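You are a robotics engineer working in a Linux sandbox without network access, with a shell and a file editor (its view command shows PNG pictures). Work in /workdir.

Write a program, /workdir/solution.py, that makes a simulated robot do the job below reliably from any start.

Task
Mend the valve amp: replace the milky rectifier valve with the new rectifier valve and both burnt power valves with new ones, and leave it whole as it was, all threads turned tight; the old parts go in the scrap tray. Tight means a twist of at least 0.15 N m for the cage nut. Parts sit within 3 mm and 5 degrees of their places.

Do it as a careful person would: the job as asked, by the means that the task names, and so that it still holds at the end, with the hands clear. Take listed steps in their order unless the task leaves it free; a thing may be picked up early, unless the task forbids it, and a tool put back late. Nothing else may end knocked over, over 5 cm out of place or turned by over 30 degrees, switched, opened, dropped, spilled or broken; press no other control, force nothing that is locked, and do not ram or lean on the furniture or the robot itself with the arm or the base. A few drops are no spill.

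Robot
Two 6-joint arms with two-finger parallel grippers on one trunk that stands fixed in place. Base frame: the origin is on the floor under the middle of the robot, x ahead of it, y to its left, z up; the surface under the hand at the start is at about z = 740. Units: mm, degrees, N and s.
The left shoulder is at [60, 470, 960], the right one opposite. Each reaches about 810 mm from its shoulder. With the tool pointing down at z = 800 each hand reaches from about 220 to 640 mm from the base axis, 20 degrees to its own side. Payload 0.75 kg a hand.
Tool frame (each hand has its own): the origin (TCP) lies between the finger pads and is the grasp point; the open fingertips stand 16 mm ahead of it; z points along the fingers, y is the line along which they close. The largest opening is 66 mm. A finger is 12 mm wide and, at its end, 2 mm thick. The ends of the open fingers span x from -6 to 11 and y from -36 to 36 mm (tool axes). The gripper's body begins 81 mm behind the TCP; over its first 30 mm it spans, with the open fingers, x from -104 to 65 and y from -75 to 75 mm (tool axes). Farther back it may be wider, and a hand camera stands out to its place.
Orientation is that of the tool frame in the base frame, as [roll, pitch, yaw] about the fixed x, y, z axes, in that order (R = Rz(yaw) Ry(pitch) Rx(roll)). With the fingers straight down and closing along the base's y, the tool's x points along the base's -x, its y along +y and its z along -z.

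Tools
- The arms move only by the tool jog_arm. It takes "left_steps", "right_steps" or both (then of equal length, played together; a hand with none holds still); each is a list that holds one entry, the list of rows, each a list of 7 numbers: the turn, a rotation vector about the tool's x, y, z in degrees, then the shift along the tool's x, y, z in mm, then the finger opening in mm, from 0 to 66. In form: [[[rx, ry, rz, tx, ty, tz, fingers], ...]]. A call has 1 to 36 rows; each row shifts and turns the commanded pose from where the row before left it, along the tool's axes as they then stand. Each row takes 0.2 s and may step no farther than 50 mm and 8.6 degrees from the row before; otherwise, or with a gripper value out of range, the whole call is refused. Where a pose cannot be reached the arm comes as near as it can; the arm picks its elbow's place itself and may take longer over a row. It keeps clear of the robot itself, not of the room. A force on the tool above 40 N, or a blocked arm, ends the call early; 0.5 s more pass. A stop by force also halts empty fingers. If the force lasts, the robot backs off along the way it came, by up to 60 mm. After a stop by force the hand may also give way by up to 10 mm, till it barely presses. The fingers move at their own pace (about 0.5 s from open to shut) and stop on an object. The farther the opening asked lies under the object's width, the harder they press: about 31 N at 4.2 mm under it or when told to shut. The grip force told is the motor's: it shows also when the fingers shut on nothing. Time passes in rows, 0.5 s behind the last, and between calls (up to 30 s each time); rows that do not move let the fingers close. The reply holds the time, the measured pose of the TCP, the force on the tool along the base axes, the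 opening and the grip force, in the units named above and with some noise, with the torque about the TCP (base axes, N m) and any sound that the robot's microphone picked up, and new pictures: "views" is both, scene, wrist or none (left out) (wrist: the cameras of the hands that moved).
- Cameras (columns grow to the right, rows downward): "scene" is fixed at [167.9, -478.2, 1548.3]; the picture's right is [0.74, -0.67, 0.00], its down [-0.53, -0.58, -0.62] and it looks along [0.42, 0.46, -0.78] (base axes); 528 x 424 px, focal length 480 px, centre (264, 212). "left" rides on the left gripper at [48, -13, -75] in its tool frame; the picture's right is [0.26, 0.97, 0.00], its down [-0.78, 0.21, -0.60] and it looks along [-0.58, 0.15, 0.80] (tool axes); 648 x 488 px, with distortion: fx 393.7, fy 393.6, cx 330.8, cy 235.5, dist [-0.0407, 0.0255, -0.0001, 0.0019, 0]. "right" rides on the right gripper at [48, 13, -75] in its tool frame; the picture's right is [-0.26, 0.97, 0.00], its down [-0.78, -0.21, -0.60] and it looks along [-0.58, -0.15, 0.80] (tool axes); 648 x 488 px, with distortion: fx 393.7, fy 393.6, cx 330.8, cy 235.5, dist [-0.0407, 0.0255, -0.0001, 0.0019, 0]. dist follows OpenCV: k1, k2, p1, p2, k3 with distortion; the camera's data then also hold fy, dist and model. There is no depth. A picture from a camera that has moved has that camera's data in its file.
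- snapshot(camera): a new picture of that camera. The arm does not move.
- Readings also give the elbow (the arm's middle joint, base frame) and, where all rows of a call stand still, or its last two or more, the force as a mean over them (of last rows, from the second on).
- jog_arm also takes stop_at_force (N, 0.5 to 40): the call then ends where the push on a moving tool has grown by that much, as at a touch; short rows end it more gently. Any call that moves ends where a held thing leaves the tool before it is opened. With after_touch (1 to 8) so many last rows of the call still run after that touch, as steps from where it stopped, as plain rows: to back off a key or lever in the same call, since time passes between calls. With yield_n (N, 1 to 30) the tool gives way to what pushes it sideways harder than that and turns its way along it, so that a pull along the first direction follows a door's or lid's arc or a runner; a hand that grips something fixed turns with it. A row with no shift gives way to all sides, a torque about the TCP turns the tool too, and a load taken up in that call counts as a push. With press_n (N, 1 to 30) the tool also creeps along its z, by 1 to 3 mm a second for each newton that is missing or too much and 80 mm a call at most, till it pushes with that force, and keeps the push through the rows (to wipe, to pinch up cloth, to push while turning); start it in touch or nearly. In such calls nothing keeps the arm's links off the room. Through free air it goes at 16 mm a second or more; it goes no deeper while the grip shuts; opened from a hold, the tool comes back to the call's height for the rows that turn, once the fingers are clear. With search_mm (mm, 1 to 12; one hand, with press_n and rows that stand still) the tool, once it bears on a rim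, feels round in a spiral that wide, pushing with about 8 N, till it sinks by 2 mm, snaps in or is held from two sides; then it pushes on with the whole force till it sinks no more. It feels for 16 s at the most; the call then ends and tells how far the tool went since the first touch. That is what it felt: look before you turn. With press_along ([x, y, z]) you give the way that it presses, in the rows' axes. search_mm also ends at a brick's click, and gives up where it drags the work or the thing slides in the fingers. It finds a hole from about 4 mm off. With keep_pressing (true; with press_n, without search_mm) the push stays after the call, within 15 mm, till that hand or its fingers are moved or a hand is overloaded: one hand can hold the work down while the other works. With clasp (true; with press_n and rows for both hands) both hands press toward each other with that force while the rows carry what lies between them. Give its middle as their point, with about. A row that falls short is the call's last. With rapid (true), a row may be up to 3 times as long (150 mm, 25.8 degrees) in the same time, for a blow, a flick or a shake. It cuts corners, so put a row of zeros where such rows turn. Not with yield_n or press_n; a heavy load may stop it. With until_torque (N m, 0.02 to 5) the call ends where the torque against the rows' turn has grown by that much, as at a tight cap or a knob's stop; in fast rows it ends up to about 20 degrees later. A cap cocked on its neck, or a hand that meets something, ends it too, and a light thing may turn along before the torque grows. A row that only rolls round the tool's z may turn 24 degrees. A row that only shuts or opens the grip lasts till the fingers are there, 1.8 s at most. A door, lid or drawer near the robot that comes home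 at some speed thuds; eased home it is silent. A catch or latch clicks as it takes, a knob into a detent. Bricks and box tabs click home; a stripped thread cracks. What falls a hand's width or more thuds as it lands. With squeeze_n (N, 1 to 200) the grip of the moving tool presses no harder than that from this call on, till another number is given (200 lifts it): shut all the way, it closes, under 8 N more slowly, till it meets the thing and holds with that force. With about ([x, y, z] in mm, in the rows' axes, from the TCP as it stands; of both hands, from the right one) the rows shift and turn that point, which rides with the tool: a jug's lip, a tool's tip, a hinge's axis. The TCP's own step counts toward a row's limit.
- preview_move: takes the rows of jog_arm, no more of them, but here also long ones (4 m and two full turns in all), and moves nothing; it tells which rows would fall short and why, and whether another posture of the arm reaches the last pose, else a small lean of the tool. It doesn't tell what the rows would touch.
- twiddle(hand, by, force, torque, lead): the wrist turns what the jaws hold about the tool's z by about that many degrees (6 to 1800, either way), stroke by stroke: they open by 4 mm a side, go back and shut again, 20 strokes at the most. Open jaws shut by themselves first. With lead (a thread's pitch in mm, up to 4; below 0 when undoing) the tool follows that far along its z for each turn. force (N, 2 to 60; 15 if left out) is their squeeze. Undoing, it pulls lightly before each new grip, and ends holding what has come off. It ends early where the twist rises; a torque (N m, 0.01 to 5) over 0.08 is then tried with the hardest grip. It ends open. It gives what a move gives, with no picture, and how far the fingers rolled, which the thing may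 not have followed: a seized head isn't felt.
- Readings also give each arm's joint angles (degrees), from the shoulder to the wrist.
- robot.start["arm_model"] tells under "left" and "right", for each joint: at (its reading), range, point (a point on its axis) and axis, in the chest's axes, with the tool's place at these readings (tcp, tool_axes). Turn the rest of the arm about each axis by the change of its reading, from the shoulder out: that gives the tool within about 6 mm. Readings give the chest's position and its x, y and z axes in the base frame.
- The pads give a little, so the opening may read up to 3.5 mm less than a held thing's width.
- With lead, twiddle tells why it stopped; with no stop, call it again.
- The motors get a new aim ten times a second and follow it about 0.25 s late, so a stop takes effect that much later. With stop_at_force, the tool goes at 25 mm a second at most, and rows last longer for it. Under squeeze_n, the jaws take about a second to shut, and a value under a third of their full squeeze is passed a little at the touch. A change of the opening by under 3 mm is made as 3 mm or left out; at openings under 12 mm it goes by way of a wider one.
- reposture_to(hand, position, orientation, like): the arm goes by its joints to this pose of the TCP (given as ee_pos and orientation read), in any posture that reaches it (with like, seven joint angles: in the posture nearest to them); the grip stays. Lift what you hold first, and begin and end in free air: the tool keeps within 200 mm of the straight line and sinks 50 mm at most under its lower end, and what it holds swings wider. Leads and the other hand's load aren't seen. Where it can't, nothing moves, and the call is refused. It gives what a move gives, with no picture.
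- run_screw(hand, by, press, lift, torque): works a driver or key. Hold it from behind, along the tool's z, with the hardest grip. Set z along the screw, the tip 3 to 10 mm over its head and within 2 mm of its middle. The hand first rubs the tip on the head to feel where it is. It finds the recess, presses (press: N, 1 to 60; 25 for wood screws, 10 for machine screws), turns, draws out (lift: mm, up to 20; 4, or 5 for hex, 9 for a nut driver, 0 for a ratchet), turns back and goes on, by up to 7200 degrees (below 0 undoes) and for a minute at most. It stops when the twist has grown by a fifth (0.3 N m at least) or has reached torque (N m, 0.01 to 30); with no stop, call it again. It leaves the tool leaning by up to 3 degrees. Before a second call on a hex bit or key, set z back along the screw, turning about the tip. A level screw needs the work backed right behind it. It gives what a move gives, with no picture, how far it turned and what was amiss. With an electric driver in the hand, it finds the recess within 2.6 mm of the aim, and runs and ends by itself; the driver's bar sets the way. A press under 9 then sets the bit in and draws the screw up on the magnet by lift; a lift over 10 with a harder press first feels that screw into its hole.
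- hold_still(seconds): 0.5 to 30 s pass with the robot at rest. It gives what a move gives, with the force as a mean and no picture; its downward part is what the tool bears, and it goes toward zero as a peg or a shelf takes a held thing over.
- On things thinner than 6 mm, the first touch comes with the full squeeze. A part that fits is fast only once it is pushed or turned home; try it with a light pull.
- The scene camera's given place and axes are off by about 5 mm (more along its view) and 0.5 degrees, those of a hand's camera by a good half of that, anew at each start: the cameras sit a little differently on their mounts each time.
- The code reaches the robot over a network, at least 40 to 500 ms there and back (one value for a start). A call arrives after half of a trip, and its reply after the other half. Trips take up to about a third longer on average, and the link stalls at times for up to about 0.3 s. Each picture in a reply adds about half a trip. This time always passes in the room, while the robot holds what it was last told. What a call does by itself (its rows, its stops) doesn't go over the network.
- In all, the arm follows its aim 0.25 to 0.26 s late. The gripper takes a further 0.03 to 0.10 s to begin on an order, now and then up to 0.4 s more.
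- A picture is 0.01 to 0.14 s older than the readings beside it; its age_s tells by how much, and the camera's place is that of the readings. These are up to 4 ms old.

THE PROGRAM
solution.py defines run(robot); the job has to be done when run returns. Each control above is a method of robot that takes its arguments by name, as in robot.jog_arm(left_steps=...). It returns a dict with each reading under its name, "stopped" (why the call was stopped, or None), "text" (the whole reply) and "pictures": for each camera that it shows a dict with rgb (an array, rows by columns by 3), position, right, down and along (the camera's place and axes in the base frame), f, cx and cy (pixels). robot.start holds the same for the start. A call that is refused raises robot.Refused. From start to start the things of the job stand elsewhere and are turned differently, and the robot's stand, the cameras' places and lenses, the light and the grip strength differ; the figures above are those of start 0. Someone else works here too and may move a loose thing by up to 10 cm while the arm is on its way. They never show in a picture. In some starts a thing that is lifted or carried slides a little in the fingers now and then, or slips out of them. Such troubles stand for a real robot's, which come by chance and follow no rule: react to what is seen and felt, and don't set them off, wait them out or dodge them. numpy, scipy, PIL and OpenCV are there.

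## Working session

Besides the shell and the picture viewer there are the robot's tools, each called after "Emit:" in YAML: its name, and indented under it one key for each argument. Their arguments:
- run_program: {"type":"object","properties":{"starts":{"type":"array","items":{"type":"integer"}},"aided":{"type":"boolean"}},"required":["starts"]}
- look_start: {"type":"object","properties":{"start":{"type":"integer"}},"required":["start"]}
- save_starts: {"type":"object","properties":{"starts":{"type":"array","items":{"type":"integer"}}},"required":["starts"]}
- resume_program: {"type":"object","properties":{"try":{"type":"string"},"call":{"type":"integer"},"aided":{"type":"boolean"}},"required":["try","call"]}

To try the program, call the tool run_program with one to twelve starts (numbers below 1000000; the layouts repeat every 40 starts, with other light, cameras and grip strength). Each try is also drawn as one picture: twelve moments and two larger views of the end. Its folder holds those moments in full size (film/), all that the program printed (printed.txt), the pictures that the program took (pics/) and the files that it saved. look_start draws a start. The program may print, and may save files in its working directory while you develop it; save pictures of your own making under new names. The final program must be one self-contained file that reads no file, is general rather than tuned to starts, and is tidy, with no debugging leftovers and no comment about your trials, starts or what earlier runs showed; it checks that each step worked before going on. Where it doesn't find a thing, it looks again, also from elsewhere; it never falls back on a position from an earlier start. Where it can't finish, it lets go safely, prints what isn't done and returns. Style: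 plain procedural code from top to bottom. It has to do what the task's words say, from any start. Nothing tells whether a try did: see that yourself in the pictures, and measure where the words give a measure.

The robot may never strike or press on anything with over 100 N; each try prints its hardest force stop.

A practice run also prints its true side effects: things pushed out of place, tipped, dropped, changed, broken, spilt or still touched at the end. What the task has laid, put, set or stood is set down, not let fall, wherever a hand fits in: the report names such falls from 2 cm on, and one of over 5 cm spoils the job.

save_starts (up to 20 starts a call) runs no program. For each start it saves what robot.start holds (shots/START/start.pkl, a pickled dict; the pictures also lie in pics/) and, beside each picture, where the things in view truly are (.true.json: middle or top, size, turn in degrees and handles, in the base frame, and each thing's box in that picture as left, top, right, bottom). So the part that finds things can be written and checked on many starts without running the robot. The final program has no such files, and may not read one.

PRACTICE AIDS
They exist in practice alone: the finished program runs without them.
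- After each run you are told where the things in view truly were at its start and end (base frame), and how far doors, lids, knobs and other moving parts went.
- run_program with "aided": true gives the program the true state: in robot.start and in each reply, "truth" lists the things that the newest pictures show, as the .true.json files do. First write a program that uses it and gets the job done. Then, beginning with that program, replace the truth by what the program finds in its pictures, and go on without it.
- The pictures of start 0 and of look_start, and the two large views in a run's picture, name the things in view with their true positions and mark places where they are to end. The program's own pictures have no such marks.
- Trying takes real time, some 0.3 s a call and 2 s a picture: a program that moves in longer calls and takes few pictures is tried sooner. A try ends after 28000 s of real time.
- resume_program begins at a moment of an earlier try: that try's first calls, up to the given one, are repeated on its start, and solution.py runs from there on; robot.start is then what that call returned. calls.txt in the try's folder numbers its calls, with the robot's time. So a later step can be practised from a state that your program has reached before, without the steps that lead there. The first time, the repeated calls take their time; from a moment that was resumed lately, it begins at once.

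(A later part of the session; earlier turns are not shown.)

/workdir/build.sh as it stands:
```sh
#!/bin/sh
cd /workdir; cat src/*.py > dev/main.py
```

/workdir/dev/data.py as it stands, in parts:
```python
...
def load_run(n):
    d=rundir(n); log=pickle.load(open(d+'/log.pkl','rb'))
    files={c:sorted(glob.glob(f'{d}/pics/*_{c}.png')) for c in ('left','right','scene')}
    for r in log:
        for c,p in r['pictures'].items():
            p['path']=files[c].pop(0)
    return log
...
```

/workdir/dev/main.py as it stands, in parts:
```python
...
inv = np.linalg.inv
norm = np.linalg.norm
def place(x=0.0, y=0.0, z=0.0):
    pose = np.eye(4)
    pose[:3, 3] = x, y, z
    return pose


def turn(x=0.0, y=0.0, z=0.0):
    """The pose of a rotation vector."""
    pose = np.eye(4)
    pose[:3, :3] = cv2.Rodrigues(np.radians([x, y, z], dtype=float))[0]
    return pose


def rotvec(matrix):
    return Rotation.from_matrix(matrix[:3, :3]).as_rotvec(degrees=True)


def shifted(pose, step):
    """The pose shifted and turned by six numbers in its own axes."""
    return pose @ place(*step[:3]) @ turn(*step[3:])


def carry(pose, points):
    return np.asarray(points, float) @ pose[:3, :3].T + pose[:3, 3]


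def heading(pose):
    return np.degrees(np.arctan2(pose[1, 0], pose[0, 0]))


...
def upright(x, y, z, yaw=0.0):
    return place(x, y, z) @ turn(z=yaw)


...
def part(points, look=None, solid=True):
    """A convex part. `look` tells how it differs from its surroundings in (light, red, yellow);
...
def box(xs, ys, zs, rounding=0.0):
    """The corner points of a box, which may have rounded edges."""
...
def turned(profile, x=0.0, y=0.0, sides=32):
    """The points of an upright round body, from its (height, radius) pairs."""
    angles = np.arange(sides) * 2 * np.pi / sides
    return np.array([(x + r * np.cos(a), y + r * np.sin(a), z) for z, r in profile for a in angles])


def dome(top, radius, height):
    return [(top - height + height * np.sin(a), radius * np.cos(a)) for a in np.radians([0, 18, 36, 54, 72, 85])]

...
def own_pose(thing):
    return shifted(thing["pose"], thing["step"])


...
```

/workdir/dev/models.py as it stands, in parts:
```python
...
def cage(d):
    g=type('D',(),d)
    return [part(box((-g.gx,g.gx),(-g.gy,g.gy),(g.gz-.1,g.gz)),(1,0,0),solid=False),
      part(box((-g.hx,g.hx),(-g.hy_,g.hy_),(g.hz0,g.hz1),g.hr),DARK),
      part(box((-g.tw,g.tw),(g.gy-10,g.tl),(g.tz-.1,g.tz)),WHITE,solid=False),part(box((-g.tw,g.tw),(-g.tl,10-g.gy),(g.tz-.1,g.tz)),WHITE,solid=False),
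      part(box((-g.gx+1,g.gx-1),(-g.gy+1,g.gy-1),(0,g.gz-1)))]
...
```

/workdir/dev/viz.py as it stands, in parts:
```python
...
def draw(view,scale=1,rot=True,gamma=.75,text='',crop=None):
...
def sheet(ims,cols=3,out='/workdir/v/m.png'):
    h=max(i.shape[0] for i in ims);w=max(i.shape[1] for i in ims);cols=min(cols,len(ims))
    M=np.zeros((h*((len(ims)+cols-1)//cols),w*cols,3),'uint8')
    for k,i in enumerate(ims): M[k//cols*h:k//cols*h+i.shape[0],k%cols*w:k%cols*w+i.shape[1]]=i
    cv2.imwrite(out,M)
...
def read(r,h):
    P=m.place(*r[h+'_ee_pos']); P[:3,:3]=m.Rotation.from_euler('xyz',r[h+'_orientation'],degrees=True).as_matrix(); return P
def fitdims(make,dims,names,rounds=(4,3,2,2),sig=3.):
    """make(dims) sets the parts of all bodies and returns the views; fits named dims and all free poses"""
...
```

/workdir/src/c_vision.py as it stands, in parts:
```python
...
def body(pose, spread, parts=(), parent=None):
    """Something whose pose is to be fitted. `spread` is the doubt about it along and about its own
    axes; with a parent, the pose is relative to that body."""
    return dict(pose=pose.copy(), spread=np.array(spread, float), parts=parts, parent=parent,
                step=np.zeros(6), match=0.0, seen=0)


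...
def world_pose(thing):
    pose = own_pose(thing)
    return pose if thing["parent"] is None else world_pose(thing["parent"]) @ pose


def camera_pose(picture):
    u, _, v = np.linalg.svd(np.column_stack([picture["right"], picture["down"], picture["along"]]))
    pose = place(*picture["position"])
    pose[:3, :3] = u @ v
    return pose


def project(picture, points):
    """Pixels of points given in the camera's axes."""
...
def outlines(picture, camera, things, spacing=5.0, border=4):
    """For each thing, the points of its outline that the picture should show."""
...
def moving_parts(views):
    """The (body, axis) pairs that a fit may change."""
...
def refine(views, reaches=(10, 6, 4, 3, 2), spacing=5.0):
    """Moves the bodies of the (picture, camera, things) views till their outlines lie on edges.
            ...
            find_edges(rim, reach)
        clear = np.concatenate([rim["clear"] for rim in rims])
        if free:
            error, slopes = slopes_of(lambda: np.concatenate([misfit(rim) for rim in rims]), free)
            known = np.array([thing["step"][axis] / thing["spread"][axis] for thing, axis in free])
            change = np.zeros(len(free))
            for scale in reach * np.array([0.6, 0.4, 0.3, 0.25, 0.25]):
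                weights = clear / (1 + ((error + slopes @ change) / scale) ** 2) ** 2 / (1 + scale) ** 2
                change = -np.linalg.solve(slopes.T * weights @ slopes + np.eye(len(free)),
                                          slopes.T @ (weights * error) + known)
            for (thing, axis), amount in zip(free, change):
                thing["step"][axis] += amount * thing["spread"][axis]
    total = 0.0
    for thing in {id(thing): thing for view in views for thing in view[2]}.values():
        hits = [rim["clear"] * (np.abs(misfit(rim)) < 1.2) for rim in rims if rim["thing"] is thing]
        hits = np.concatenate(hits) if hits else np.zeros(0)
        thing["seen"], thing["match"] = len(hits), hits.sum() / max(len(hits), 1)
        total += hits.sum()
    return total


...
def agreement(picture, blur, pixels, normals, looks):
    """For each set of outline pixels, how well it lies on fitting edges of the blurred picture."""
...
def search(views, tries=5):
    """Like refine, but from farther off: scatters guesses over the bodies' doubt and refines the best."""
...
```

View /workdir/v/m.png

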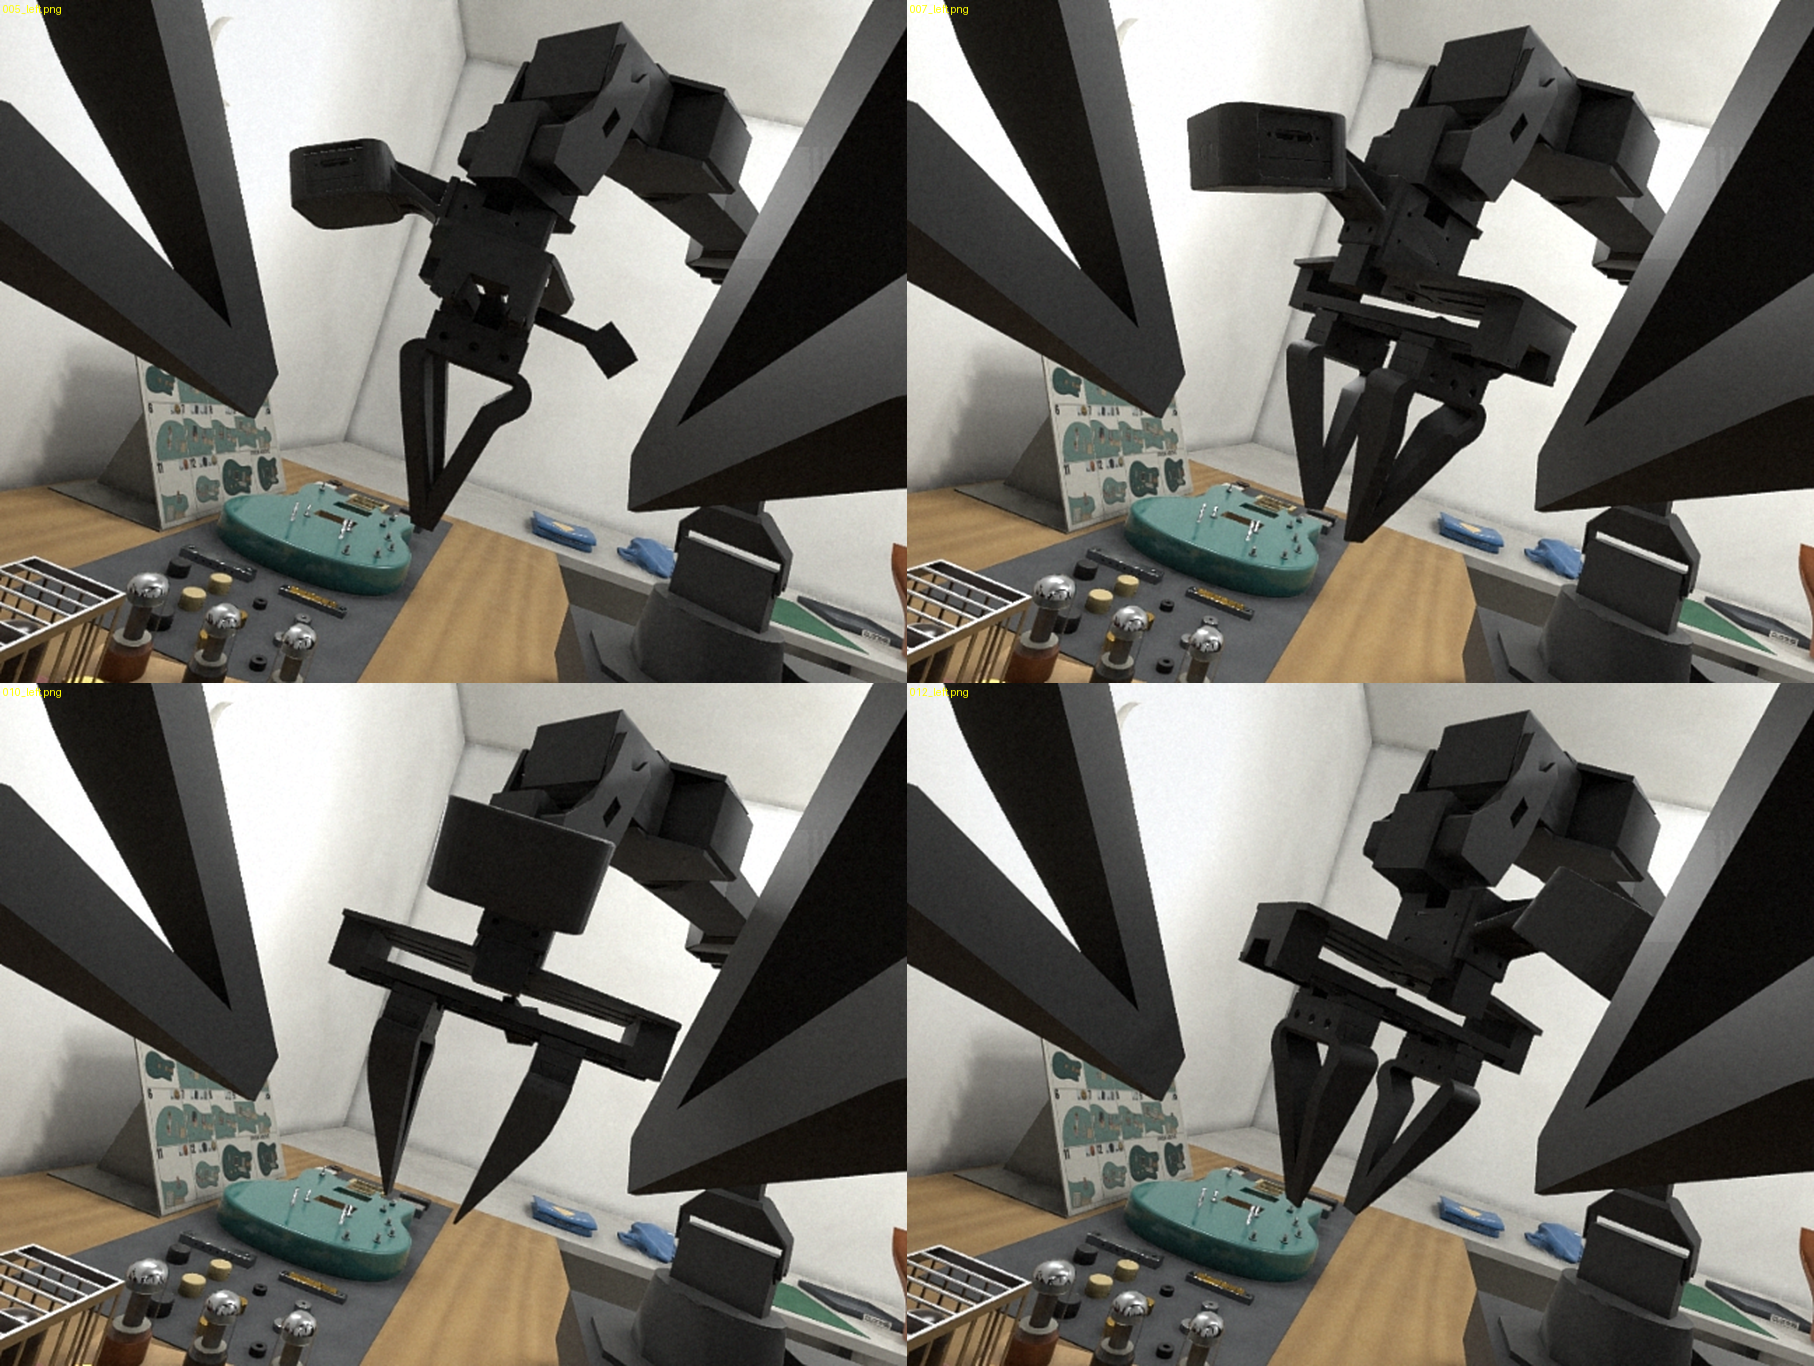

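```bash
cd /workdir/dev; python3 - <<'E'
from data import *
log=load_run(8)
print([ (k, v if k!='pictures' else list(v)) for k,v in log[-1].items()])
E
sed -i "s/^R=.*/R=[dict(log[i-1],**r) for i,r in enumerate(log) if 'left' in r['pictures']][1:]/" hull.py; python3 hull.py
```

```text
[('stopped', None), ('text', 'taken'), ('taken', ''), ('pictures', ['left']), ('tag', 'snap')]
31.8
31.8
31.8
31.8
[ -2.15  -5.55 -33.17   2.27  -7.09   0.51] [np.float64(0.4374118071336013), np.float64(0.46616130525415594), np.float64(0.44954778883192276), np.float64(0.48273222485958545)]
[ -4.07   8.21 -26.78   0.22  -7.89   0.35] [np.float64(0.6899222554387273), np.float64(0.6199267098073209), np.float64(0.7546569924605521), np.float64(0.7846100113608621)]
[ 22.14 247.53 -54.01]
[-245.1    21.18  -58.57]
```

View /workdir/v/m.png

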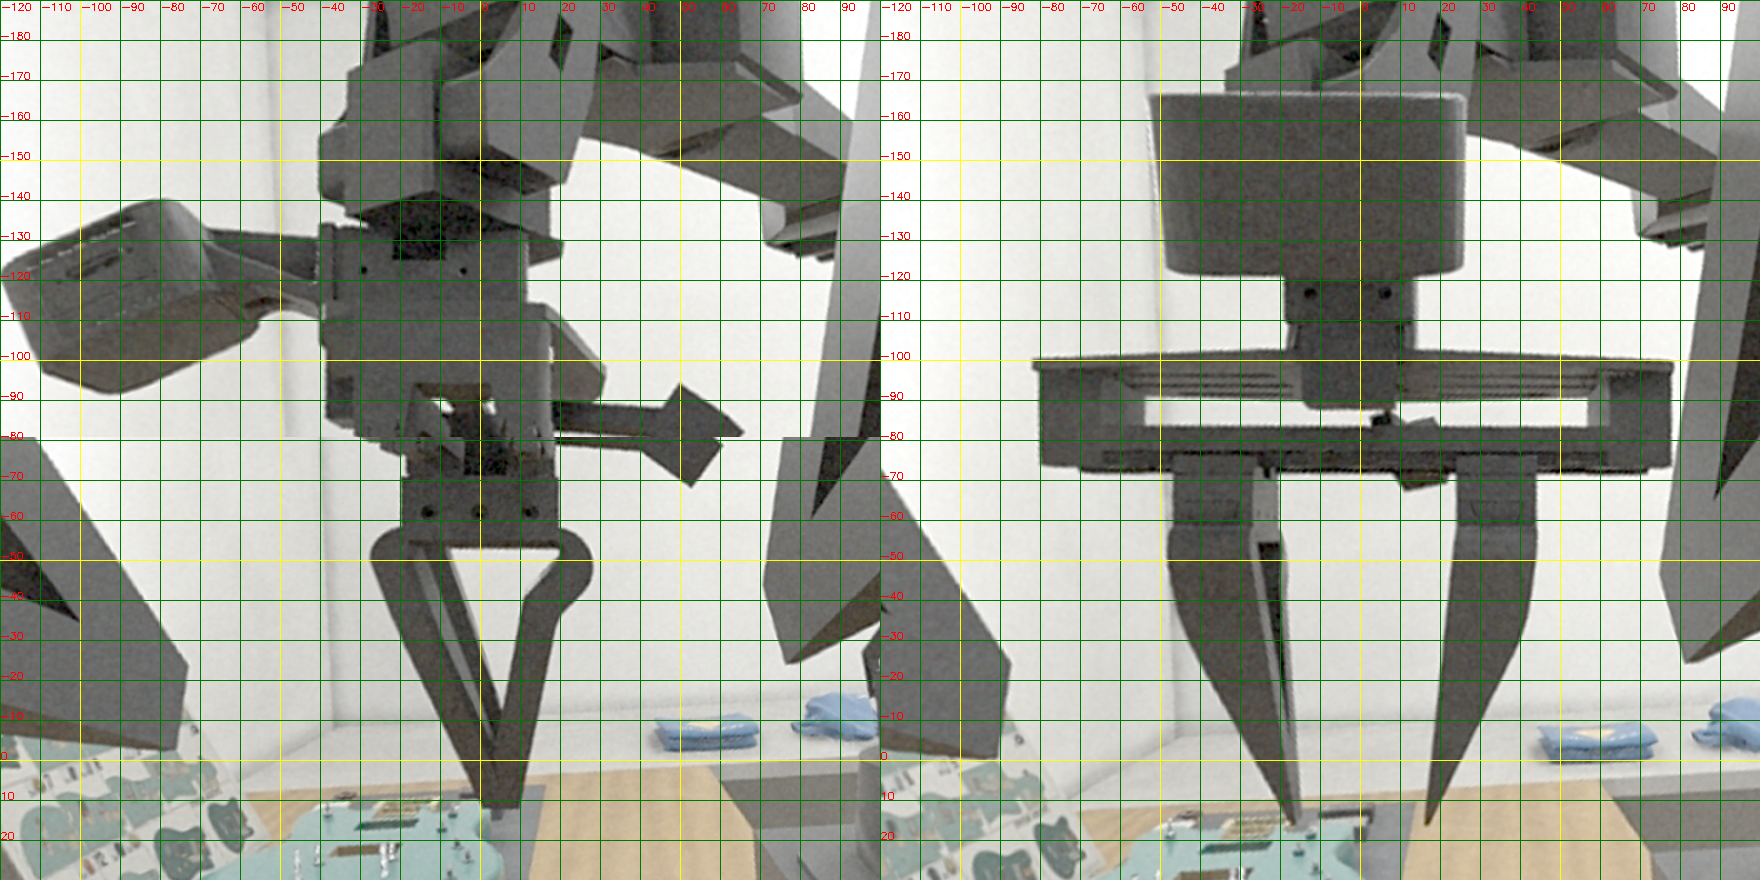

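```bash
cd /workdir
cat > src/b_shapes.py <<'E'

# ---------------------------------------------------------------- the things of the job and the hands

TABLE = 740.0
DECK = 54.0                       # the amp's top, over the table
SOCKETS = (57.0, 0.0, -57.0)      # along the amp, from its middle; the first takes the rectifier
STUD = -124.0                     # along the amp; the cage's other tab sits on a pin opposite
SEATED = 56.0                     # a valve's foot in its socket, over the table
SLOTS = (64.0, 0.0, -64.0)        # along the holder; the first holds the rectifier
VALVES = dict(rectifier=dict(height=90.0, glass=16.3, base=17.5), power=dict(height=82.0, glass=14.5, base=16.0))
KINDS = ("rectifier", "power", "power")

ANY, DARK, PALE = (0, 0, 0), (-1, -1, -1), (1, -2, 0)
RED, BROWN, BRASS, YELLOW = (0, 3, 0), (-1, 2, -1), (0, -1, 3), (0, -2, 3)


def disc(x, y, z, radius, look):
    return part(turned([(z - 0.1, radius), (z, radius)], x, y), look, solid=False)


def amp_shape():
    """Origin on the table under the middle socket; x points away from the front panel."""
    parts = [part(box((-44, 135.5), (-150, 150), (8.5, DECK), 2)),
             part(box((-43, 135.5), (-150, 150), (8.5, DECK), 2), RED, solid=False),
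             part(box((-43.8, -43.7), (-148.6, 148.6), (9.6, 52.8)), (1, -2, 1), solid=False),
             part(box((87, 117), (66, 138), (DECK, 120), 1), DARK),
             part(box((87, 117), (-138, -72), (DECK, 109.5), 1), DARK),
             part(box((74, 130), (74, 130), (DECK, 113), 8), DARK),
             part(box((74, 130), (-130, -80), (DECK, 102), 8), DARK)]
    for y, z, radius in ((32, 105.3, 14.8), (-8, 101.3, 11.8), (-44, 101.3, 11.8)):
        parts += [disc(104, y, z, radius, PALE), part(turned([(DECK, radius), (z, radius)], 104, y, 12))]
    for y in (-40, 10, 60):
        parts.append(part(carry(place(0, y, 26.2) @ turn(y=-90), turned([(44, 10.7), (58, 8.5)])), (-1, 0, -1)))
    return parts + [part(turned([(DECK, 14), (68, 14)], 0, y), PALE) for y in SOCKETS]


def cage_shape():
    """Origin in the middle of its underside."""
    return [part(box((-29.1, 29.1), (-88.1, 88.1), (100.1, 100.2)), (1, 0, 0), solid=False),
            part(box((-6.7, 6.7), (-30, 30), (100, 120), 3), DARK),
            part(box((-12, 12), (80, 135), (2.8, 2.9)), PALE, solid=False),
            part(box((-12, 12), (-135, -80), (2.8, 2.9)), PALE, solid=False),
            part(box((-28, 28), (-87, 87), (0, 99)))]


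def nut_shape():
    return [part(turned([(2, 12), (18, 12)]), BRASS), disc(0, 0, 18, 3.2, (-1, 0, 0))]


def valve_shape(kind, new):
    """Origin at the foot of its spigot."""
    height, glass, base = VALVES[kind].values()
    parts = [part(turned([(12, base), (32.5, base)]), BROWN if kind == "rectifier" else DARK)]
    if new:
        return parts + [part(turned(dome(height, glass, glass)), ANY), part(turned([(40, 7.4), (58, 7.4)]), (-1, 0, 0))]
    return parts + [part(turned([(32.5, glass)] + dome(height, glass, glass)), PALE if kind == "rectifier" else DARK)]


def holder_shape():
    return [part(box((-94, 94), (-28, 28), (0, 16)), ANY)]


def tray_shape():
    return [part(box((-75, 75), (-75, 75), (0, 30), 1), YELLOW, solid=False)]


def hand_shape(gap, look=None):
    """In the tool's axes; only the fingers' ends can have a look."""
    parts = [part(box((-35, 17), (-75, 75), (-105, -81))), part(box((-35, 25), (-25, 25), (-220, -105))),
             part(box((-104, -50), (-22, 22), (-140, -95)))]
    for side in (-1, 1):
        def piece(*levels):
            return [(x, side * (gap / 2 + y), z) for z, xs, ys in levels for x in xs for y in ys]
        waist = (-30.65, (-17.4, 18.6), (4.45, 21.55))
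        parts += [part(piece((16, (-1, 9), (0, 1.7)), waist), look),
                  part(piece((-30, *waist[1:]), (-47, (-28, 28), (5.5, 26)), (-81, (-20, 20), (6, 26))))]
    return parts
E
cat > src/d_arm.py <<'E'

# ---------------------------------------------------------------- the arms: geometry, true poses, moves

UPPER_ARM, FOREARM, WRIST = np.hypot(300, 60), 300.0, 200.0
LIMITS = np.array([[-170, -100, 22, -170, -100, -170], [170, 68, 170, 170, 120, 170]])
FRICTION = np.array([0.15, 1.1, 0.3, 0.05, 0.15, 0.1])       # degrees by which a joint trails its aim
STIFFNESS = np.array([0.75, 4.6, 4.0, 0.18, 0.65, 0.18])     # N m for each degree
WARP_DOUBT = np.array([3.5] * 6 + [12, 12, 4] + [1.2] * 3 + [0.3] * 3)


class Trouble(Exception):
    """The job can't go on."""


def forward(arm, joints):
    """The tool's pose as it is read at these six joint angles."""
    waist, shoulder, elbow, twist, pitch, roll = joints
    return (upright(60, 470 * arm["side"], 960, waist) @ turn(y=shoulder) @ place(60, 0, 300) @ turn(y=elbow)
            @ upright(0, 0, FOREARM, twist) @ turn(y=pitch) @ upright(0, 0, WRIST, roll))


def backward(arm, pose):
    """The joint angles at which the tool reads this pose."""
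    x, y, z = pose[:3, 3] - WRIST * pose[:3, 2] - (60, 470 * arm["side"], 960)
    span = min(norm((x, y, z)), UPPER_ARM + FOREARM - 1e-6)
    waist, slope = np.degrees([np.arctan2(y, x), np.arctan2(np.hypot(x, y), z)])
    upper, lower = (np.degrees(np.arccos((a * a + span * span - b * b) / (2 * a * span)))
                    for a, b in ((UPPER_ARM, FOREARM), (FOREARM, UPPER_ARM)))
    shoulder = slope - upper - np.degrees(np.arctan2(60, 300))
    wrist = inv(turn(z=waist) @ turn(y=slope + lower)) @ pose
    return np.array([waist, shoulder, slope + lower - shoulder,
                     *Rotation.from_matrix(wrist[:3, :3]).as_euler("ZYZ", degrees=True)])


def true_pose(arm, joints, warp=None):
    """Where the tool truly is. The warp holds six joint offsets, a shift of the arm and a local rest."""
    warp = arm["warp"] if warp is None else warp
    return shifted(place(*warp[6:9]) @ forward(arm, joints + warp[:6]), warp[9:])


def joints_for(arm, pose):
    warp = arm["warp"]
    return backward(arm, place(*-warp[6:9]) @ pose @ inv(shifted(np.eye(4), warp[9:]))) - warp[:6]


def reachable(arm, pose, margin=3.0):
    joints = joints_for(arm, pose)
    return bool((joints > LIMITS[0] + margin).all() and (joints < LIMITS[1] - margin).all() and joints[4] > 12)


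def gap_between(one, two):
    """The second pose in the axes of the first: shift and rotation vector."""
    relative = inv(one) @ two
    return np.concatenate([relative[:3, 3], rotvec(relative)])


def slopes_by(function, values):
    here = function(values)
    return np.array([gap_between(here, function(values + 0.01 * axis)) / 0.01 for axis in np.eye(len(values))]).T


def new_arm(robot, name):
    arm = dict(robot=robot, name=name, side=1 if name == "left" else -1, grip=66.0, gap=None, learned=None,
               warp=np.zeros(15), doubt=np.diag(WARP_DOUBT ** 2), hand=body(np.eye(4), np.zeros(6)),
               lag=np.stack([np.zeros(6), FRICTION], 1), lag_doubt=np.zeros((6, 2, 2)), way=np.zeros(6))
    arm["lag_doubt"][:, 0, 0], arm["lag_doubt"][:, 1, 1] = 0.3, (0.3 * FRICTION) ** 2
    note(arm, robot.start)
    arm["aim"] = forward(arm, arm["joints"])
    arm["told_mount"] = inv(arm["aim"]) @ camera_pose(robot.start["pictures"][name])
    arm["camera"] = body(arm["told_mount"], np.zeros(6), parent=arm["hand"])
    return arm


def set_joints(arm, read_pose):
    arm["joints"] = backward(arm, read_pose)
    arm["hand"]["pose"], arm["hand"]["step"] = true_pose(arm, arm["joints"]), np.zeros(6)


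def note(arm, reply):
    """Takes the arm's readings from a reply."""
    name = arm["name"]
    pose = place(*reply[name + "_ee_pos"])
    pose[:3, :3] = Rotation.from_euler("xyz", reply[name + "_orientation"], degrees=True).as_matrix()
    set_joints(arm, pose)
    if arm["gap"] != reply[name + "_finger_gap"]:
        arm["gap"] = reply[name + "_finger_gap"]
        arm["hand"]["parts"] = hand_shape(arm["gap"])
    arm["force"] = np.array(reply.get(name + "_mean force", reply[name + "_wrist_force"]))
    arm["torque"] = np.array(reply[name + "_wrist_torque"])
    arm["stopped"], arm["text"] = reply["stopped"], reply["text"]


def where(arm):
    return world_pose(arm["hand"])


def play(arm, steps, rest=2, **options):
    """Plays (aimed joint angles, finger opening) steps. Tells whether they ran to their end."""
    rows, aim = [], arm["aim"]
    for joints, grip in steps:
        goal = forward(arm, np.clip(joints, *LIMITS))
        step = gap_between(aim, goal)
        most = 23.0 if norm(step[:5]) < 1e-6 else 8.4
        for left in range(int(max(norm(step[:3]) / 48, norm(step[3:]) / most)) + 1, 0, -1):
            step = gap_between(aim, goal) / left
            aim = shifted(aim, step)
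            rows.append(([*step[3:], *step[:3], grip], aim))
    rows += [([0, 0, 0, 0, 0, 0, rows[-1][0][6]], aim)] * rest
    for first in range(0, len(rows), 36):
        chunk = rows[first:first + 36]
        order = {arm["name"] + "_steps": [[[float(value) for value in row] for row, _ in chunk]]}
        note(arm, arm["robot"].jog_arm(**order, views="none", **options))
        arm["aim"], arm["grip"] = chunk[-1][1], chunk[-1][0][6]
        if arm["stopped"]:
            arm["aim"], arm["way"] = forward(arm, arm["joints"]), np.zeros(6)
            return False
    return True


def aim_for(arm, joints, way):
    """What to aim at for the soft joints to end at these angles, each coming the given way."""
    return joints + arm["lag"][:, 0] + arm["lag"][:, 1] * way


def learn_lag(arm, moved):
    """Updates each joint's sag and friction from how far it trails its aim after a free move."""
    trail = backward(arm, arm["aim"]) - arm["joints"]
    for joint in np.flatnonzero(arm["way"]):
        doubt, slope = arm["lag_doubt"][joint], np.array([1, arm["way"][joint]])
        doubt[0, 0] += 0.004 + 0.003 * min(abs(moved[joint]), 30)
        gain = doubt @ slope / (slope @ doubt @ slope + 0.03)
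        arm["lag"][joint] += gain * (trail[joint] - slope @ arm["lag"][joint])
        doubt -= np.outer(gain, slope @ doubt)


def path_steps(arm, poses, pace):
    """Steps that take the true tool in straight lines through the poses, `pace` mm apart."""
    steps, here, before, way = [], where(arm), arm["joints"], np.zeros(6)
    for goal in poses:
        shift, spin = goal[:3, 3] - here[:3, 3], rotvec(inv(here) @ goal)
        count = int(max(norm(shift) / pace, norm(spin) / min(pace, 7.0))) + 1
        for share in np.arange(1, count + 1) / count:
            joints = joints_for(arm, place(*share * shift) @ here @ turn(*share * spin))
            moves = np.abs(joints - before) > 0.04
            way, before = np.where(moves, np.sign(joints - before), way), np.where(moves, joints, before)
            steps.append((aim_for(arm, joints, way), arm["grip"]))
        here = goal
    arm["way"] = way
    return steps


def move(arm, *poses, pace=30.0, within=None, point=(0, 0, 0)):
    """Moves through free air. With `within`, corrects till a point of the tool is that near its goal."""
    if not all(reachable(arm, pose, 0) for pose in poses):
        raise Trouble(f"the {arm['name']} arm can't reach its place")
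    for _ in range(8):
        before = arm["joints"]
        if not play(arm, path_steps(arm, poses, pace)):
            raise Trouble(f"the {arm['name']} arm met something on its way")
        learn_lag(arm, arm["joints"] - before)
        poses, miss = poses[-1:], gap_between(poses[-1] @ place(*point), where(arm) @ place(*point))
        if within is None or (norm(miss[:3]) < within and norm(miss[3:]) < max(within, 0.6)):
            break


def swing(arm, pose):
    """Goes to a pose by the joints, for long ways high above the bench."""
    goal, before = joints_for(arm, pose), arm["joints"]
    arm["way"] = np.sign(goal - before)
    count = int(np.abs((goal - before) * (1.5, 1.5, 1.2, 1, 1, 1)).max() / 6) + 1
    if not play(arm, [(aim_for(arm, joints, arm["way"]), arm["grip"])
                      for joints in np.linspace(before, goal, count + 1)[1:]]):
        raise Trouble(f"the {arm['name']} arm met something on its way")
    learn_lag(arm, arm["joints"] - before)


def set_grip(arm, opening, **options):
    """Opens or shuts the fingers while the joints rest in the middle of their friction."""
    arm["way"] = np.zeros(6)
    aim = aim_for(arm, arm["joints"], 0)
    play(arm, [(aim, arm["grip"]), (aim, opening)], **options)
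E
python3 - <<'E'
import re
p='/workdir/src/c_vision.py';s=open(p).read()
s=s.replace('''                change = -np.linalg.solve(slopes.T * weights @ slopes + np.eye(len(free)),
                                          slopes.T @ (weights * error) + known)
            for (thing, axis), amount in zip(free, change):
                thing["step"][axis] += amount * thing["spread"][axis]
''','''                doubt = inv(slopes.T * weights @ slopes + np.eye(len(free)))
                change = -doubt @ (slopes.T @ (weights * error) + known)
            for (thing, axis), amount, row in zip(free, change, doubt):
                thing["step"][axis] += amount * thing["spread"][axis]
                own = [other is thing for other, _ in free]
                thing["doubt"][axis, thing["spread"] > 0] = row[own] * thing["spread"][axis] * thing["spread"][thing["spread"] > 0]
''')
s=s.replace('''step=np.zeros(6), match=0.0, seen=0)''','''step=np.zeros(6), doubt=np.zeros((6, 6)), match=0.0, seen=0)''')
s+='''

def hunt(view, thing, reach, yaws, pitch=6.0, tries=4):
    """Tries a thing that stands level at all places within reach of its pose and at these turns.
    The likeliest are fitted in full, and the best of those is kept."""
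    picture, camera, things = view
    group = [other for other in things if thing is other or thing is other["parent"]]
    middle, to_camera = thing["pose"][:3, 3].copy(), inv(world_pose(camera))
    side = np.arange(-reach, reach + 1, pitch)
    shifts = np.stack([*np.meshgrid(side, side), np.zeros((len(side), len(side)))], -1).reshape(-1, 3)
    merits = np.zeros((len(yaws), len(shifts)))
    blur = float(np.clip(round(0.7 * pitch * picture["f"] / norm(carry(to_camera, middle))), 2, 8))
    whole = dict(picture, cx=picture["cx"] + 1000, cy=picture["cy"] + 1000, rgb=np.empty((2500, 2500, 0)))
    for row, yaw in zip(merits, yaws):
        thing["pose"], thing["step"] = upright(*middle, yaw), np.zeros(6)
        for rim in outlines(whole, camera, group, 2.0 + 2 * blur):
            points = carry(world_pose(rim["thing"]), rim["points"]) + shifts[:, None]
            row += agreement(picture, blur, project(picture, carry(to_camera, points).astype(np.float32)),
                             rim["normals"].astype(np.float32), rim["looks"])
    free, results = moving_parts([view]), []
    for _ in range(tries):
        k, n = np.unravel_index(merits.argmax(), merits.shape)
        merits[np.ix_(np.abs((yaws - yaws[k] + 180) % 360 - 180) < 20, norm(shifts - shifts[n], axis=1) < 4 * pitch)] = 0
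        thing["pose"] = upright(*middle + shifts[n], yaws[k])
        for other, axis in free:
            other["step"][axis] = 0
        results.append((search([view], 3), thing["pose"], [other["step"][axis] for other, axis in free]))
    _, thing["pose"], steps = max(results, key=lambda result: result[0])
    for (other, axis), amount in zip(free, steps):
        other["step"][axis] = amount
    return refine([view], (3, 2))
'''
open(p,'w').write(s)
E
./build.sh; cd dev; cat > t_kin.py <<'E'
from main import *
import pickle,time
class R: pass
for i in (0,21):
    r=R();r.start=pickle.load(open(f'/workdir/shots/{i}/start.pkl','rb'))
    for n in ('left','right'):
        a=new_arm(r,n);print(a['joints'].round(1),r.start[n+'_joint angles'],gap_between(a['aim'],where(a)).round(2),a['aim'][:3,3].round(1),r.start[n+'_ee_pos'],a['told_mount'][:3,3].round(1))
E
python3 t_kin.py
```

```text
[-6.03e+01  1.56e+01  6.31e+01 -1.00e-01  1.02e+02 -6.03e+01] [60.3, 15.7, 0.0, 63.1, 0.1, 101.9, 60.2] [ 0.  0.  0.  0. -0. -0.] [ 273.2   96.2 1091.2] [273.2, 96.2, 1091.2] [ 47.3 -12.2 -73.5]
[5.020e+01 8.100e+00 7.010e+01 1.000e-01 1.024e+02 5.010e+01] [50.2, 8.2, 0.0, 70.1, 0.2, 102.3, 50.1] [0. 0. 0. 0. 0. 0.] [ 311.6 -167.8 1109.9] [311.6, -167.8, 1109.9] [ 48.8  12.3 -74.9]
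[34.2  2.2 89.4 -0.  90.4 34.1] [-34.1, 2.3, 0.0, 89.4, 0.0, 90.4, -34.2] [ 0.  0.  0. -0. -0. -0.] [ 361.4  674.4 1048.9] [361.4, 674.4, 1048.9] [ 49.1 -13.2 -73.5]
[ 49.7   5.4  70.2  -0.  104.9  49.6] [49.7, 5.6, 0.0, 70.0, 0.0, 105.0, 49.6] [-0.  0.  0. -0.  0.  0.] [ 303.7 -182.5 1127.7] [303.7, -182.5, 1127.7] [ 47.6  13.1 -75. ]
```

```bash
cd /workdir; cat > src/e_look.py <<'E'

# ---------------------------------------------------------------- looking: what is where, and where the hands truly are

STILL = np.zeros(6)


def warp_slopes(arm):
    return slopes_by(lambda warp: true_pose(arm, arm["joints"], warp), arm["warp"])


def photograph(arm):
    """Takes a picture with a hand's camera and frees the hand for a fit by the doubt about its pose."""
    picture = arm["robot"].snapshot(camera=arm["name"])["pictures"][arm["name"]]
    away = 1e3 if arm["learned"] is None else norm(gap_between(arm["learned"], where(arm)) * (1, 1, 1, 3, 3, 3))
    keep = np.where(np.arange(15) < 9, 1, 0.9 * np.exp(-away / 150))
    arm["warp"] *= keep
    arm["doubt"] = np.outer(keep, keep) * arm["doubt"] + np.diag((1 - keep ** 2) * WARP_DOUBT ** 2)
    set_joints(arm, camera_pose(picture) @ inv(arm["told_mount"]))
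    slopes = warp_slopes(arm)
    arm["hand"]["spread"] = 1.2 * np.sqrt(np.diag(slopes @ arm["doubt"] @ slopes.T))
    return picture


def learn_warp(arm):
    """Changes the warp so that it gives the hand's fitted pose."""
    seen = where(arm)
    for _ in range(3):
        slopes = warp_slopes(arm)
        link = arm["doubt"] @ slopes.T
        arm["warp"] += link @ inv(slopes @ link) @ gap_between(true_pose(arm, arm["joints"]), seen)
    noise = 9 * arm["hand"]["doubt"] + np.diag([0.04] * 3 + [0.005] * 3)
    arm["doubt"] -= link @ inv(slopes @ link + noise) @ link.T
    arm["hand"]["pose"], arm["hand"]["step"], arm["learned"] = seen, np.zeros(6), seen


def fix(thing, keep=True):
    """Ends a thing's fit: it stays as fitted, or else as it was."""
    if keep:
        thing["pose"] = own_pose(thing)
    thing["step"], thing["spread"] = np.zeros(6), np.zeros(6)


def attach(thing, parent):
    pose = world_pose(thing)
    thing["pose"], thing["parent"] = pose if parent is None else inv(world_pose(parent)) @ pose, parent


def calibrate_camera(arm, pictures):
    """Finds how the camera truly sits, from the open fingers in its pictures."""
    fingers, camera = body(np.eye(4), STILL, hand_shape(arm["gap"], (-1, 0, -2))), body(arm["told_mount"], [2] * 3 + [0.3] * 3)
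    search([(picture, camera, [fingers]) for picture in pictures])
    arm["camera"]["pose"] = own_pose(camera)
    return fingers["match"]
E
./build.sh; cd dev; cat > t_find.py <<'E'
from viz import *
from main import *
import pickle,time,sys,json
np.set_printoptions(precision=1,suppress=True,linewidth=200)
class R:
    def snapshot(s,camera): return s.start
ims=[]
for i in range(int(sys.argv[1]),int(sys.argv[2])):
    r=R();r.start=pickle.load(open(f'/workdir/shots/{i}/start.pkl','rb'))
    a=new_arm(r,'right');t=time.time()
    cm=calibrate_camera(a,[r.start['pictures']['right']]);t1=time.time()
    p=photograph(a)
    amp=body(place(520,-50,TABLE),[8,8,0,0,0,3],amp_shape());cage=body(place(z=DECK),STILL,cage_shape(),amp)
    v=(p,a['camera'],[a['hand'],amp,cage])
    a['hand']['spread']=np.array([6,6,6,3,3,1.])
    n=hunt(v,amp,120,np.arange(-30,31,6.),8)
    print(i,round(cm,2),gap_between(a['told_mount'],a['camera']['pose']),'n',round(n),round(amp['match'],2),round(cage['match'],2),own_pose(amp)[:2,3],round(heading(own_pose(amp)),1),a['hand']['step'],round(t1-t,1),round(time.time()-t1,1))
    ims.append(draw(v,text=str(i)))
sheet(ims[:6])
E
python3 t_find.py 0 20
```

```text
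0 0.72 [ 1.2  0.4  2.1  0.1 -0.1 -0.3] n 256 0.94 0.86 [490.4 -45.6] 0.8 [ 5.8  6.5  1.8  3.3 -3.2 -0.8] 0.2 1.9
1 0.71 [-0.4 -1.4  1.9  0.   0.   0.1] n 226 0.93 0.85 [493.7 -53.2] 1.7 [ 3.2 -2.7 -0.5 -1.1 -1.7  0.1] 0.2 1.4
2 0.8 [ 0.4 -0.6  4.6 -0.1  0.1  0.2] n 184 0.91 0.8 [495.2 -55.1] 1.5 [ 4.1 -1.6 -0.7 -0.6 -1.4  0. ] 0.1 1.4
3 0.68 [ 0.1 -0.8  4.1 -0.1 -0.   0.1] n 240 0.93 0.75 [501.9 -44.3] 1.3 [-1.2  1.3 -7.4  0.3  0.7  0.1] 0.2 1.8
4 0.73 [-2.  -0.3  1.   0.1 -0.2  0.6] n 195 0.87 0.9 [528. -82.] -8.0 [-4.5  0.   2.8 -0.2  1.   0.1] 0.1 1.4
5 0.82 [-1.3 -1.3  3.8 -0.  -0.2  0.1] n 219 0.92 0.68 [504.  -51.1] -0.6 [ 0.   0.6 -1.1  0.3 -0.1 -0.1] 0.1 1.9
6 0.83 [-2.4 -0.1  0.3 -0.1 -0.1  0. ] n 233 0.93 0.92 [516.6 -49.3] 0.4 [-10.9   4.1  -0.7  -2.8   0.8   1.6] 0.2 1.8
7 0.78 [ 0.9  0.9  2.1 -0.1 -0.   0.1] n 229 0.93 0.84 [492.9 -54.1] 3.0 [ 2.8 -6.7 -1.7 -3.2 -0.3 -0.1] 0.2 1.9
8 0.87 [-1.1 -0.2  2.9 -0.  -0.   0.2] n 259 0.9 0.88 [511.9 -46.2] -1.1 [-9.1  2.4 -0.5  0.9  2.7 -0.1] 0.2 1.9
9 0.82 [-2.7 -1.   3.4  0.  -0.1  0.2] n 220 0.93 0.88 [502.  -50.3] -0.5 [-1.1  0.1 -0.6  0.8  0.3  0. ] 0.2 1.6
10 0.74 [ 2.4 -1.1  2.4  0.  -0.   0.1] n 180 0.88 0.88 [501.8 -69. ] 1.0 [-1.2 -7.4 -6.7 -3.2  1.6  0.6] 0.2 1.7
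11 0.78 [ 1.9 -3.3  3.4 -0.1  0.1  0.1] n 227 0.92 0.64 [505.2 -55.7] -0.1 [ 0.7 -1.3 -0.1 -0.5 -0.2  0.1] 0.2 1.8
12 0.75 [-0.2 -5.9  0.7  0.2 -0.   0.1] n 271 0.93 0.88 [496.  -55.1] 0.4 [ 4.5 -1.6 -1.8 -0.3 -1.2 -0.1] 0.2 1.7
13 0.78 [ 0.4  2.   1.1 -0.2  0.  -0.4] n 225 0.95 0.79 [497.3 -61. ] -0.1 [ 5.2 -2.8 -1.7 -1.2 -1.7 -0.1] 0.2 1.7
14 0.8 [ 2.1  1.7  3.3 -0.  -0.1  0.1] n 181 0.95 0.68 [511.  -50.7] -0.9 [-5.1  0.4 -0.4 -0.   2.2  0.2] 0.2 1.6
15 0.63 [-1.  -2.5  4.4  0.1 -0.   0.1] n 250 0.9 0.72 [510.5 -74.7] -1.3 [ 3.7 -8.7 -7.4 -4.1 -0.4  0.5] 0.2 1.7
16 0.73 [ 1.3  1.4  1.  -0.1  0.   0. ] n 243 0.91 0.81 [501.9 -66. ] -0.2 [ 3.4 -4.5 -1.3 -2.5 -1.2  0.2] 0.2 2.0
17 0.7 [-0.   1.7  2.1 -0.1  0.   0.1] n 235 0.93 0.85 [492.1 -51.8] 1.0 [ 6.8  1.  -1.   0.5 -3.1 -0.5] 0.2 1.9
18 0.86 [-0.6 -0.4 -1.3  0.  -0.1  0.3] n 153 0.9 0.75 [505.6 -45.5] 0.9 [-3.6  2.   0.7  0.1  0.7  0.2] 0.2 1.5
19 0.79 [ 0.8 -4.  -1.5  0.1 -0.   0.2] n 242 0.95 0.87 [484.9 -61.7] 1.8 [11.7 -2.4  0.9 -0.4 -5.6 -0.5] 0.2 1.7
```

View /workdir/v/m.png

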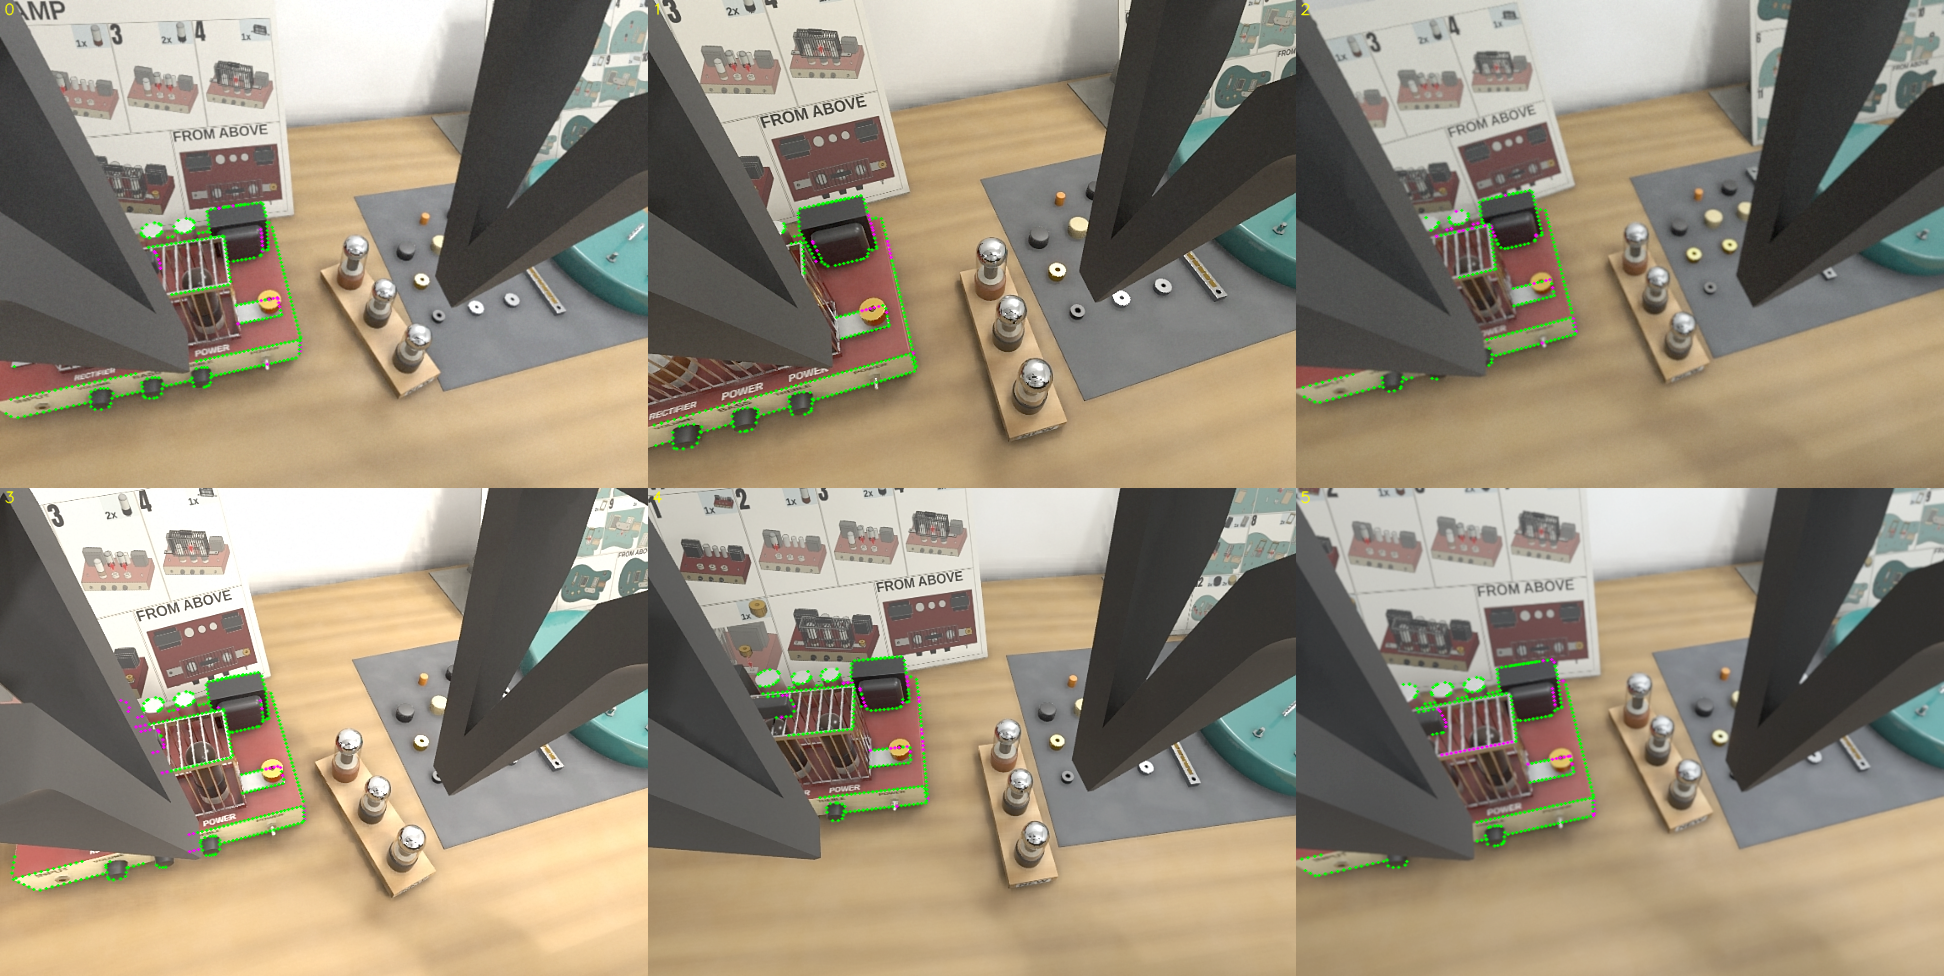

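```bash
cd /workdir/dev; cat > fing3.py <<'E'
from viz import *
from main import *
import pickle,time,sys,json
np.set_printoptions(precision=2,suppress=True,linewidth=200)
class R: pass
D=dict(z=16,x0=-1,x1=9,y0=0,y1=1.7,X0=-17.4,X1=18.6,Y0=4.45,Y1=21.55)
def shape(d,gap=66.1):
    out=[]
    for s in (-1,1):
        out.append(part([(x,s*(gap/2+y),z) for z,xs,ys in ((d['z'],(d['x0'],d['x1']),(d['y0'],d['y1'])),(-30.65,(d['X0'],d['X1']),(d['Y0'],d['Y1']))) for x in xs for y in ys],(-1,0,-2)))
    return out+[p for p in hand_shape(gap) if p['points'][:,2].max()<0]
F=body(np.eye(4),STILL,shape(D));views=[];T=[]
for i in range(40):
    r=R();r.start=pickle.load(open(f'/workdir/shots/{i}/start.pkl','rb'))
    for n in ('left','right'):
        a=new_arm(r,n);c=body(a['told_mount'],[2]*3+[.3]*3);v=(r.start['pictures'][n],c,[F]);search([v])
        if F['match']>.7: views.append(v);T.append(np.r_[a['side'],a['told_mount'][:3,3],own_pose(c)[:3,3],c['step'],F['match']])
T=np.array(T);print(len(T))
for s in (1,-1): print(T[T[:,0]==s].mean(0),'\n',T[T[:,0]==s].std(0))
def make(d): F['parts']=shape(d);return views
fitdims(make,D,list(D),rounds=(3,3,2,2,2),sig=1.)
S=np.array([v[1]['step'] for v in views])
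for s in (1,-1): print(S[T[:,0]==s].mean(0),S[T[:,0]==s].std(0))
sheet([draw(v,1.4) for v in views[:4]],2)
E
python3 fing3.py
```

```text
76
[  1.    48.21 -13.   -73.62  48.71 -12.87 -74.87   0.25   0.38  -1.27  -0.07   0.05  -0.03   0.93] 
 [0.   0.7  0.67 0.23 1.93 1.84 2.23 1.72 1.36 2.75 0.1  0.1  0.15 0.04]
[ -1.    48.18  12.93 -75.03  48.22  13.07 -73.57   0.12  -0.93   1.12  -0.    -0.03   0.09   0.77] 
 [0.   0.51 0.44 0.18 1.94 1.39 2.19 1.35 1.93 2.31 0.1  0.09 0.18 0.04]
inl 0.8548263724065633 mad 0.07033731078395493
z=16.36(0.26), x0=-1.22(0.29), x1=8.78(0.26), y0=0.02(0.15), y1=1.75(0.17), X0=-17.40(0.33), X1=18.63(0.23), Y0=4.30(0.16), Y1=20.86(0.26)
[ 0.26  0.49 -0.92 -0.    0.02 -0.05] [1.72 1.34 2.77 0.14 0.14 0.16]
[ 0.16 -0.86  1.49  0.04 -0.02  0.12] [1.38 1.92 2.34 0.14 0.12 0.2 ]
```

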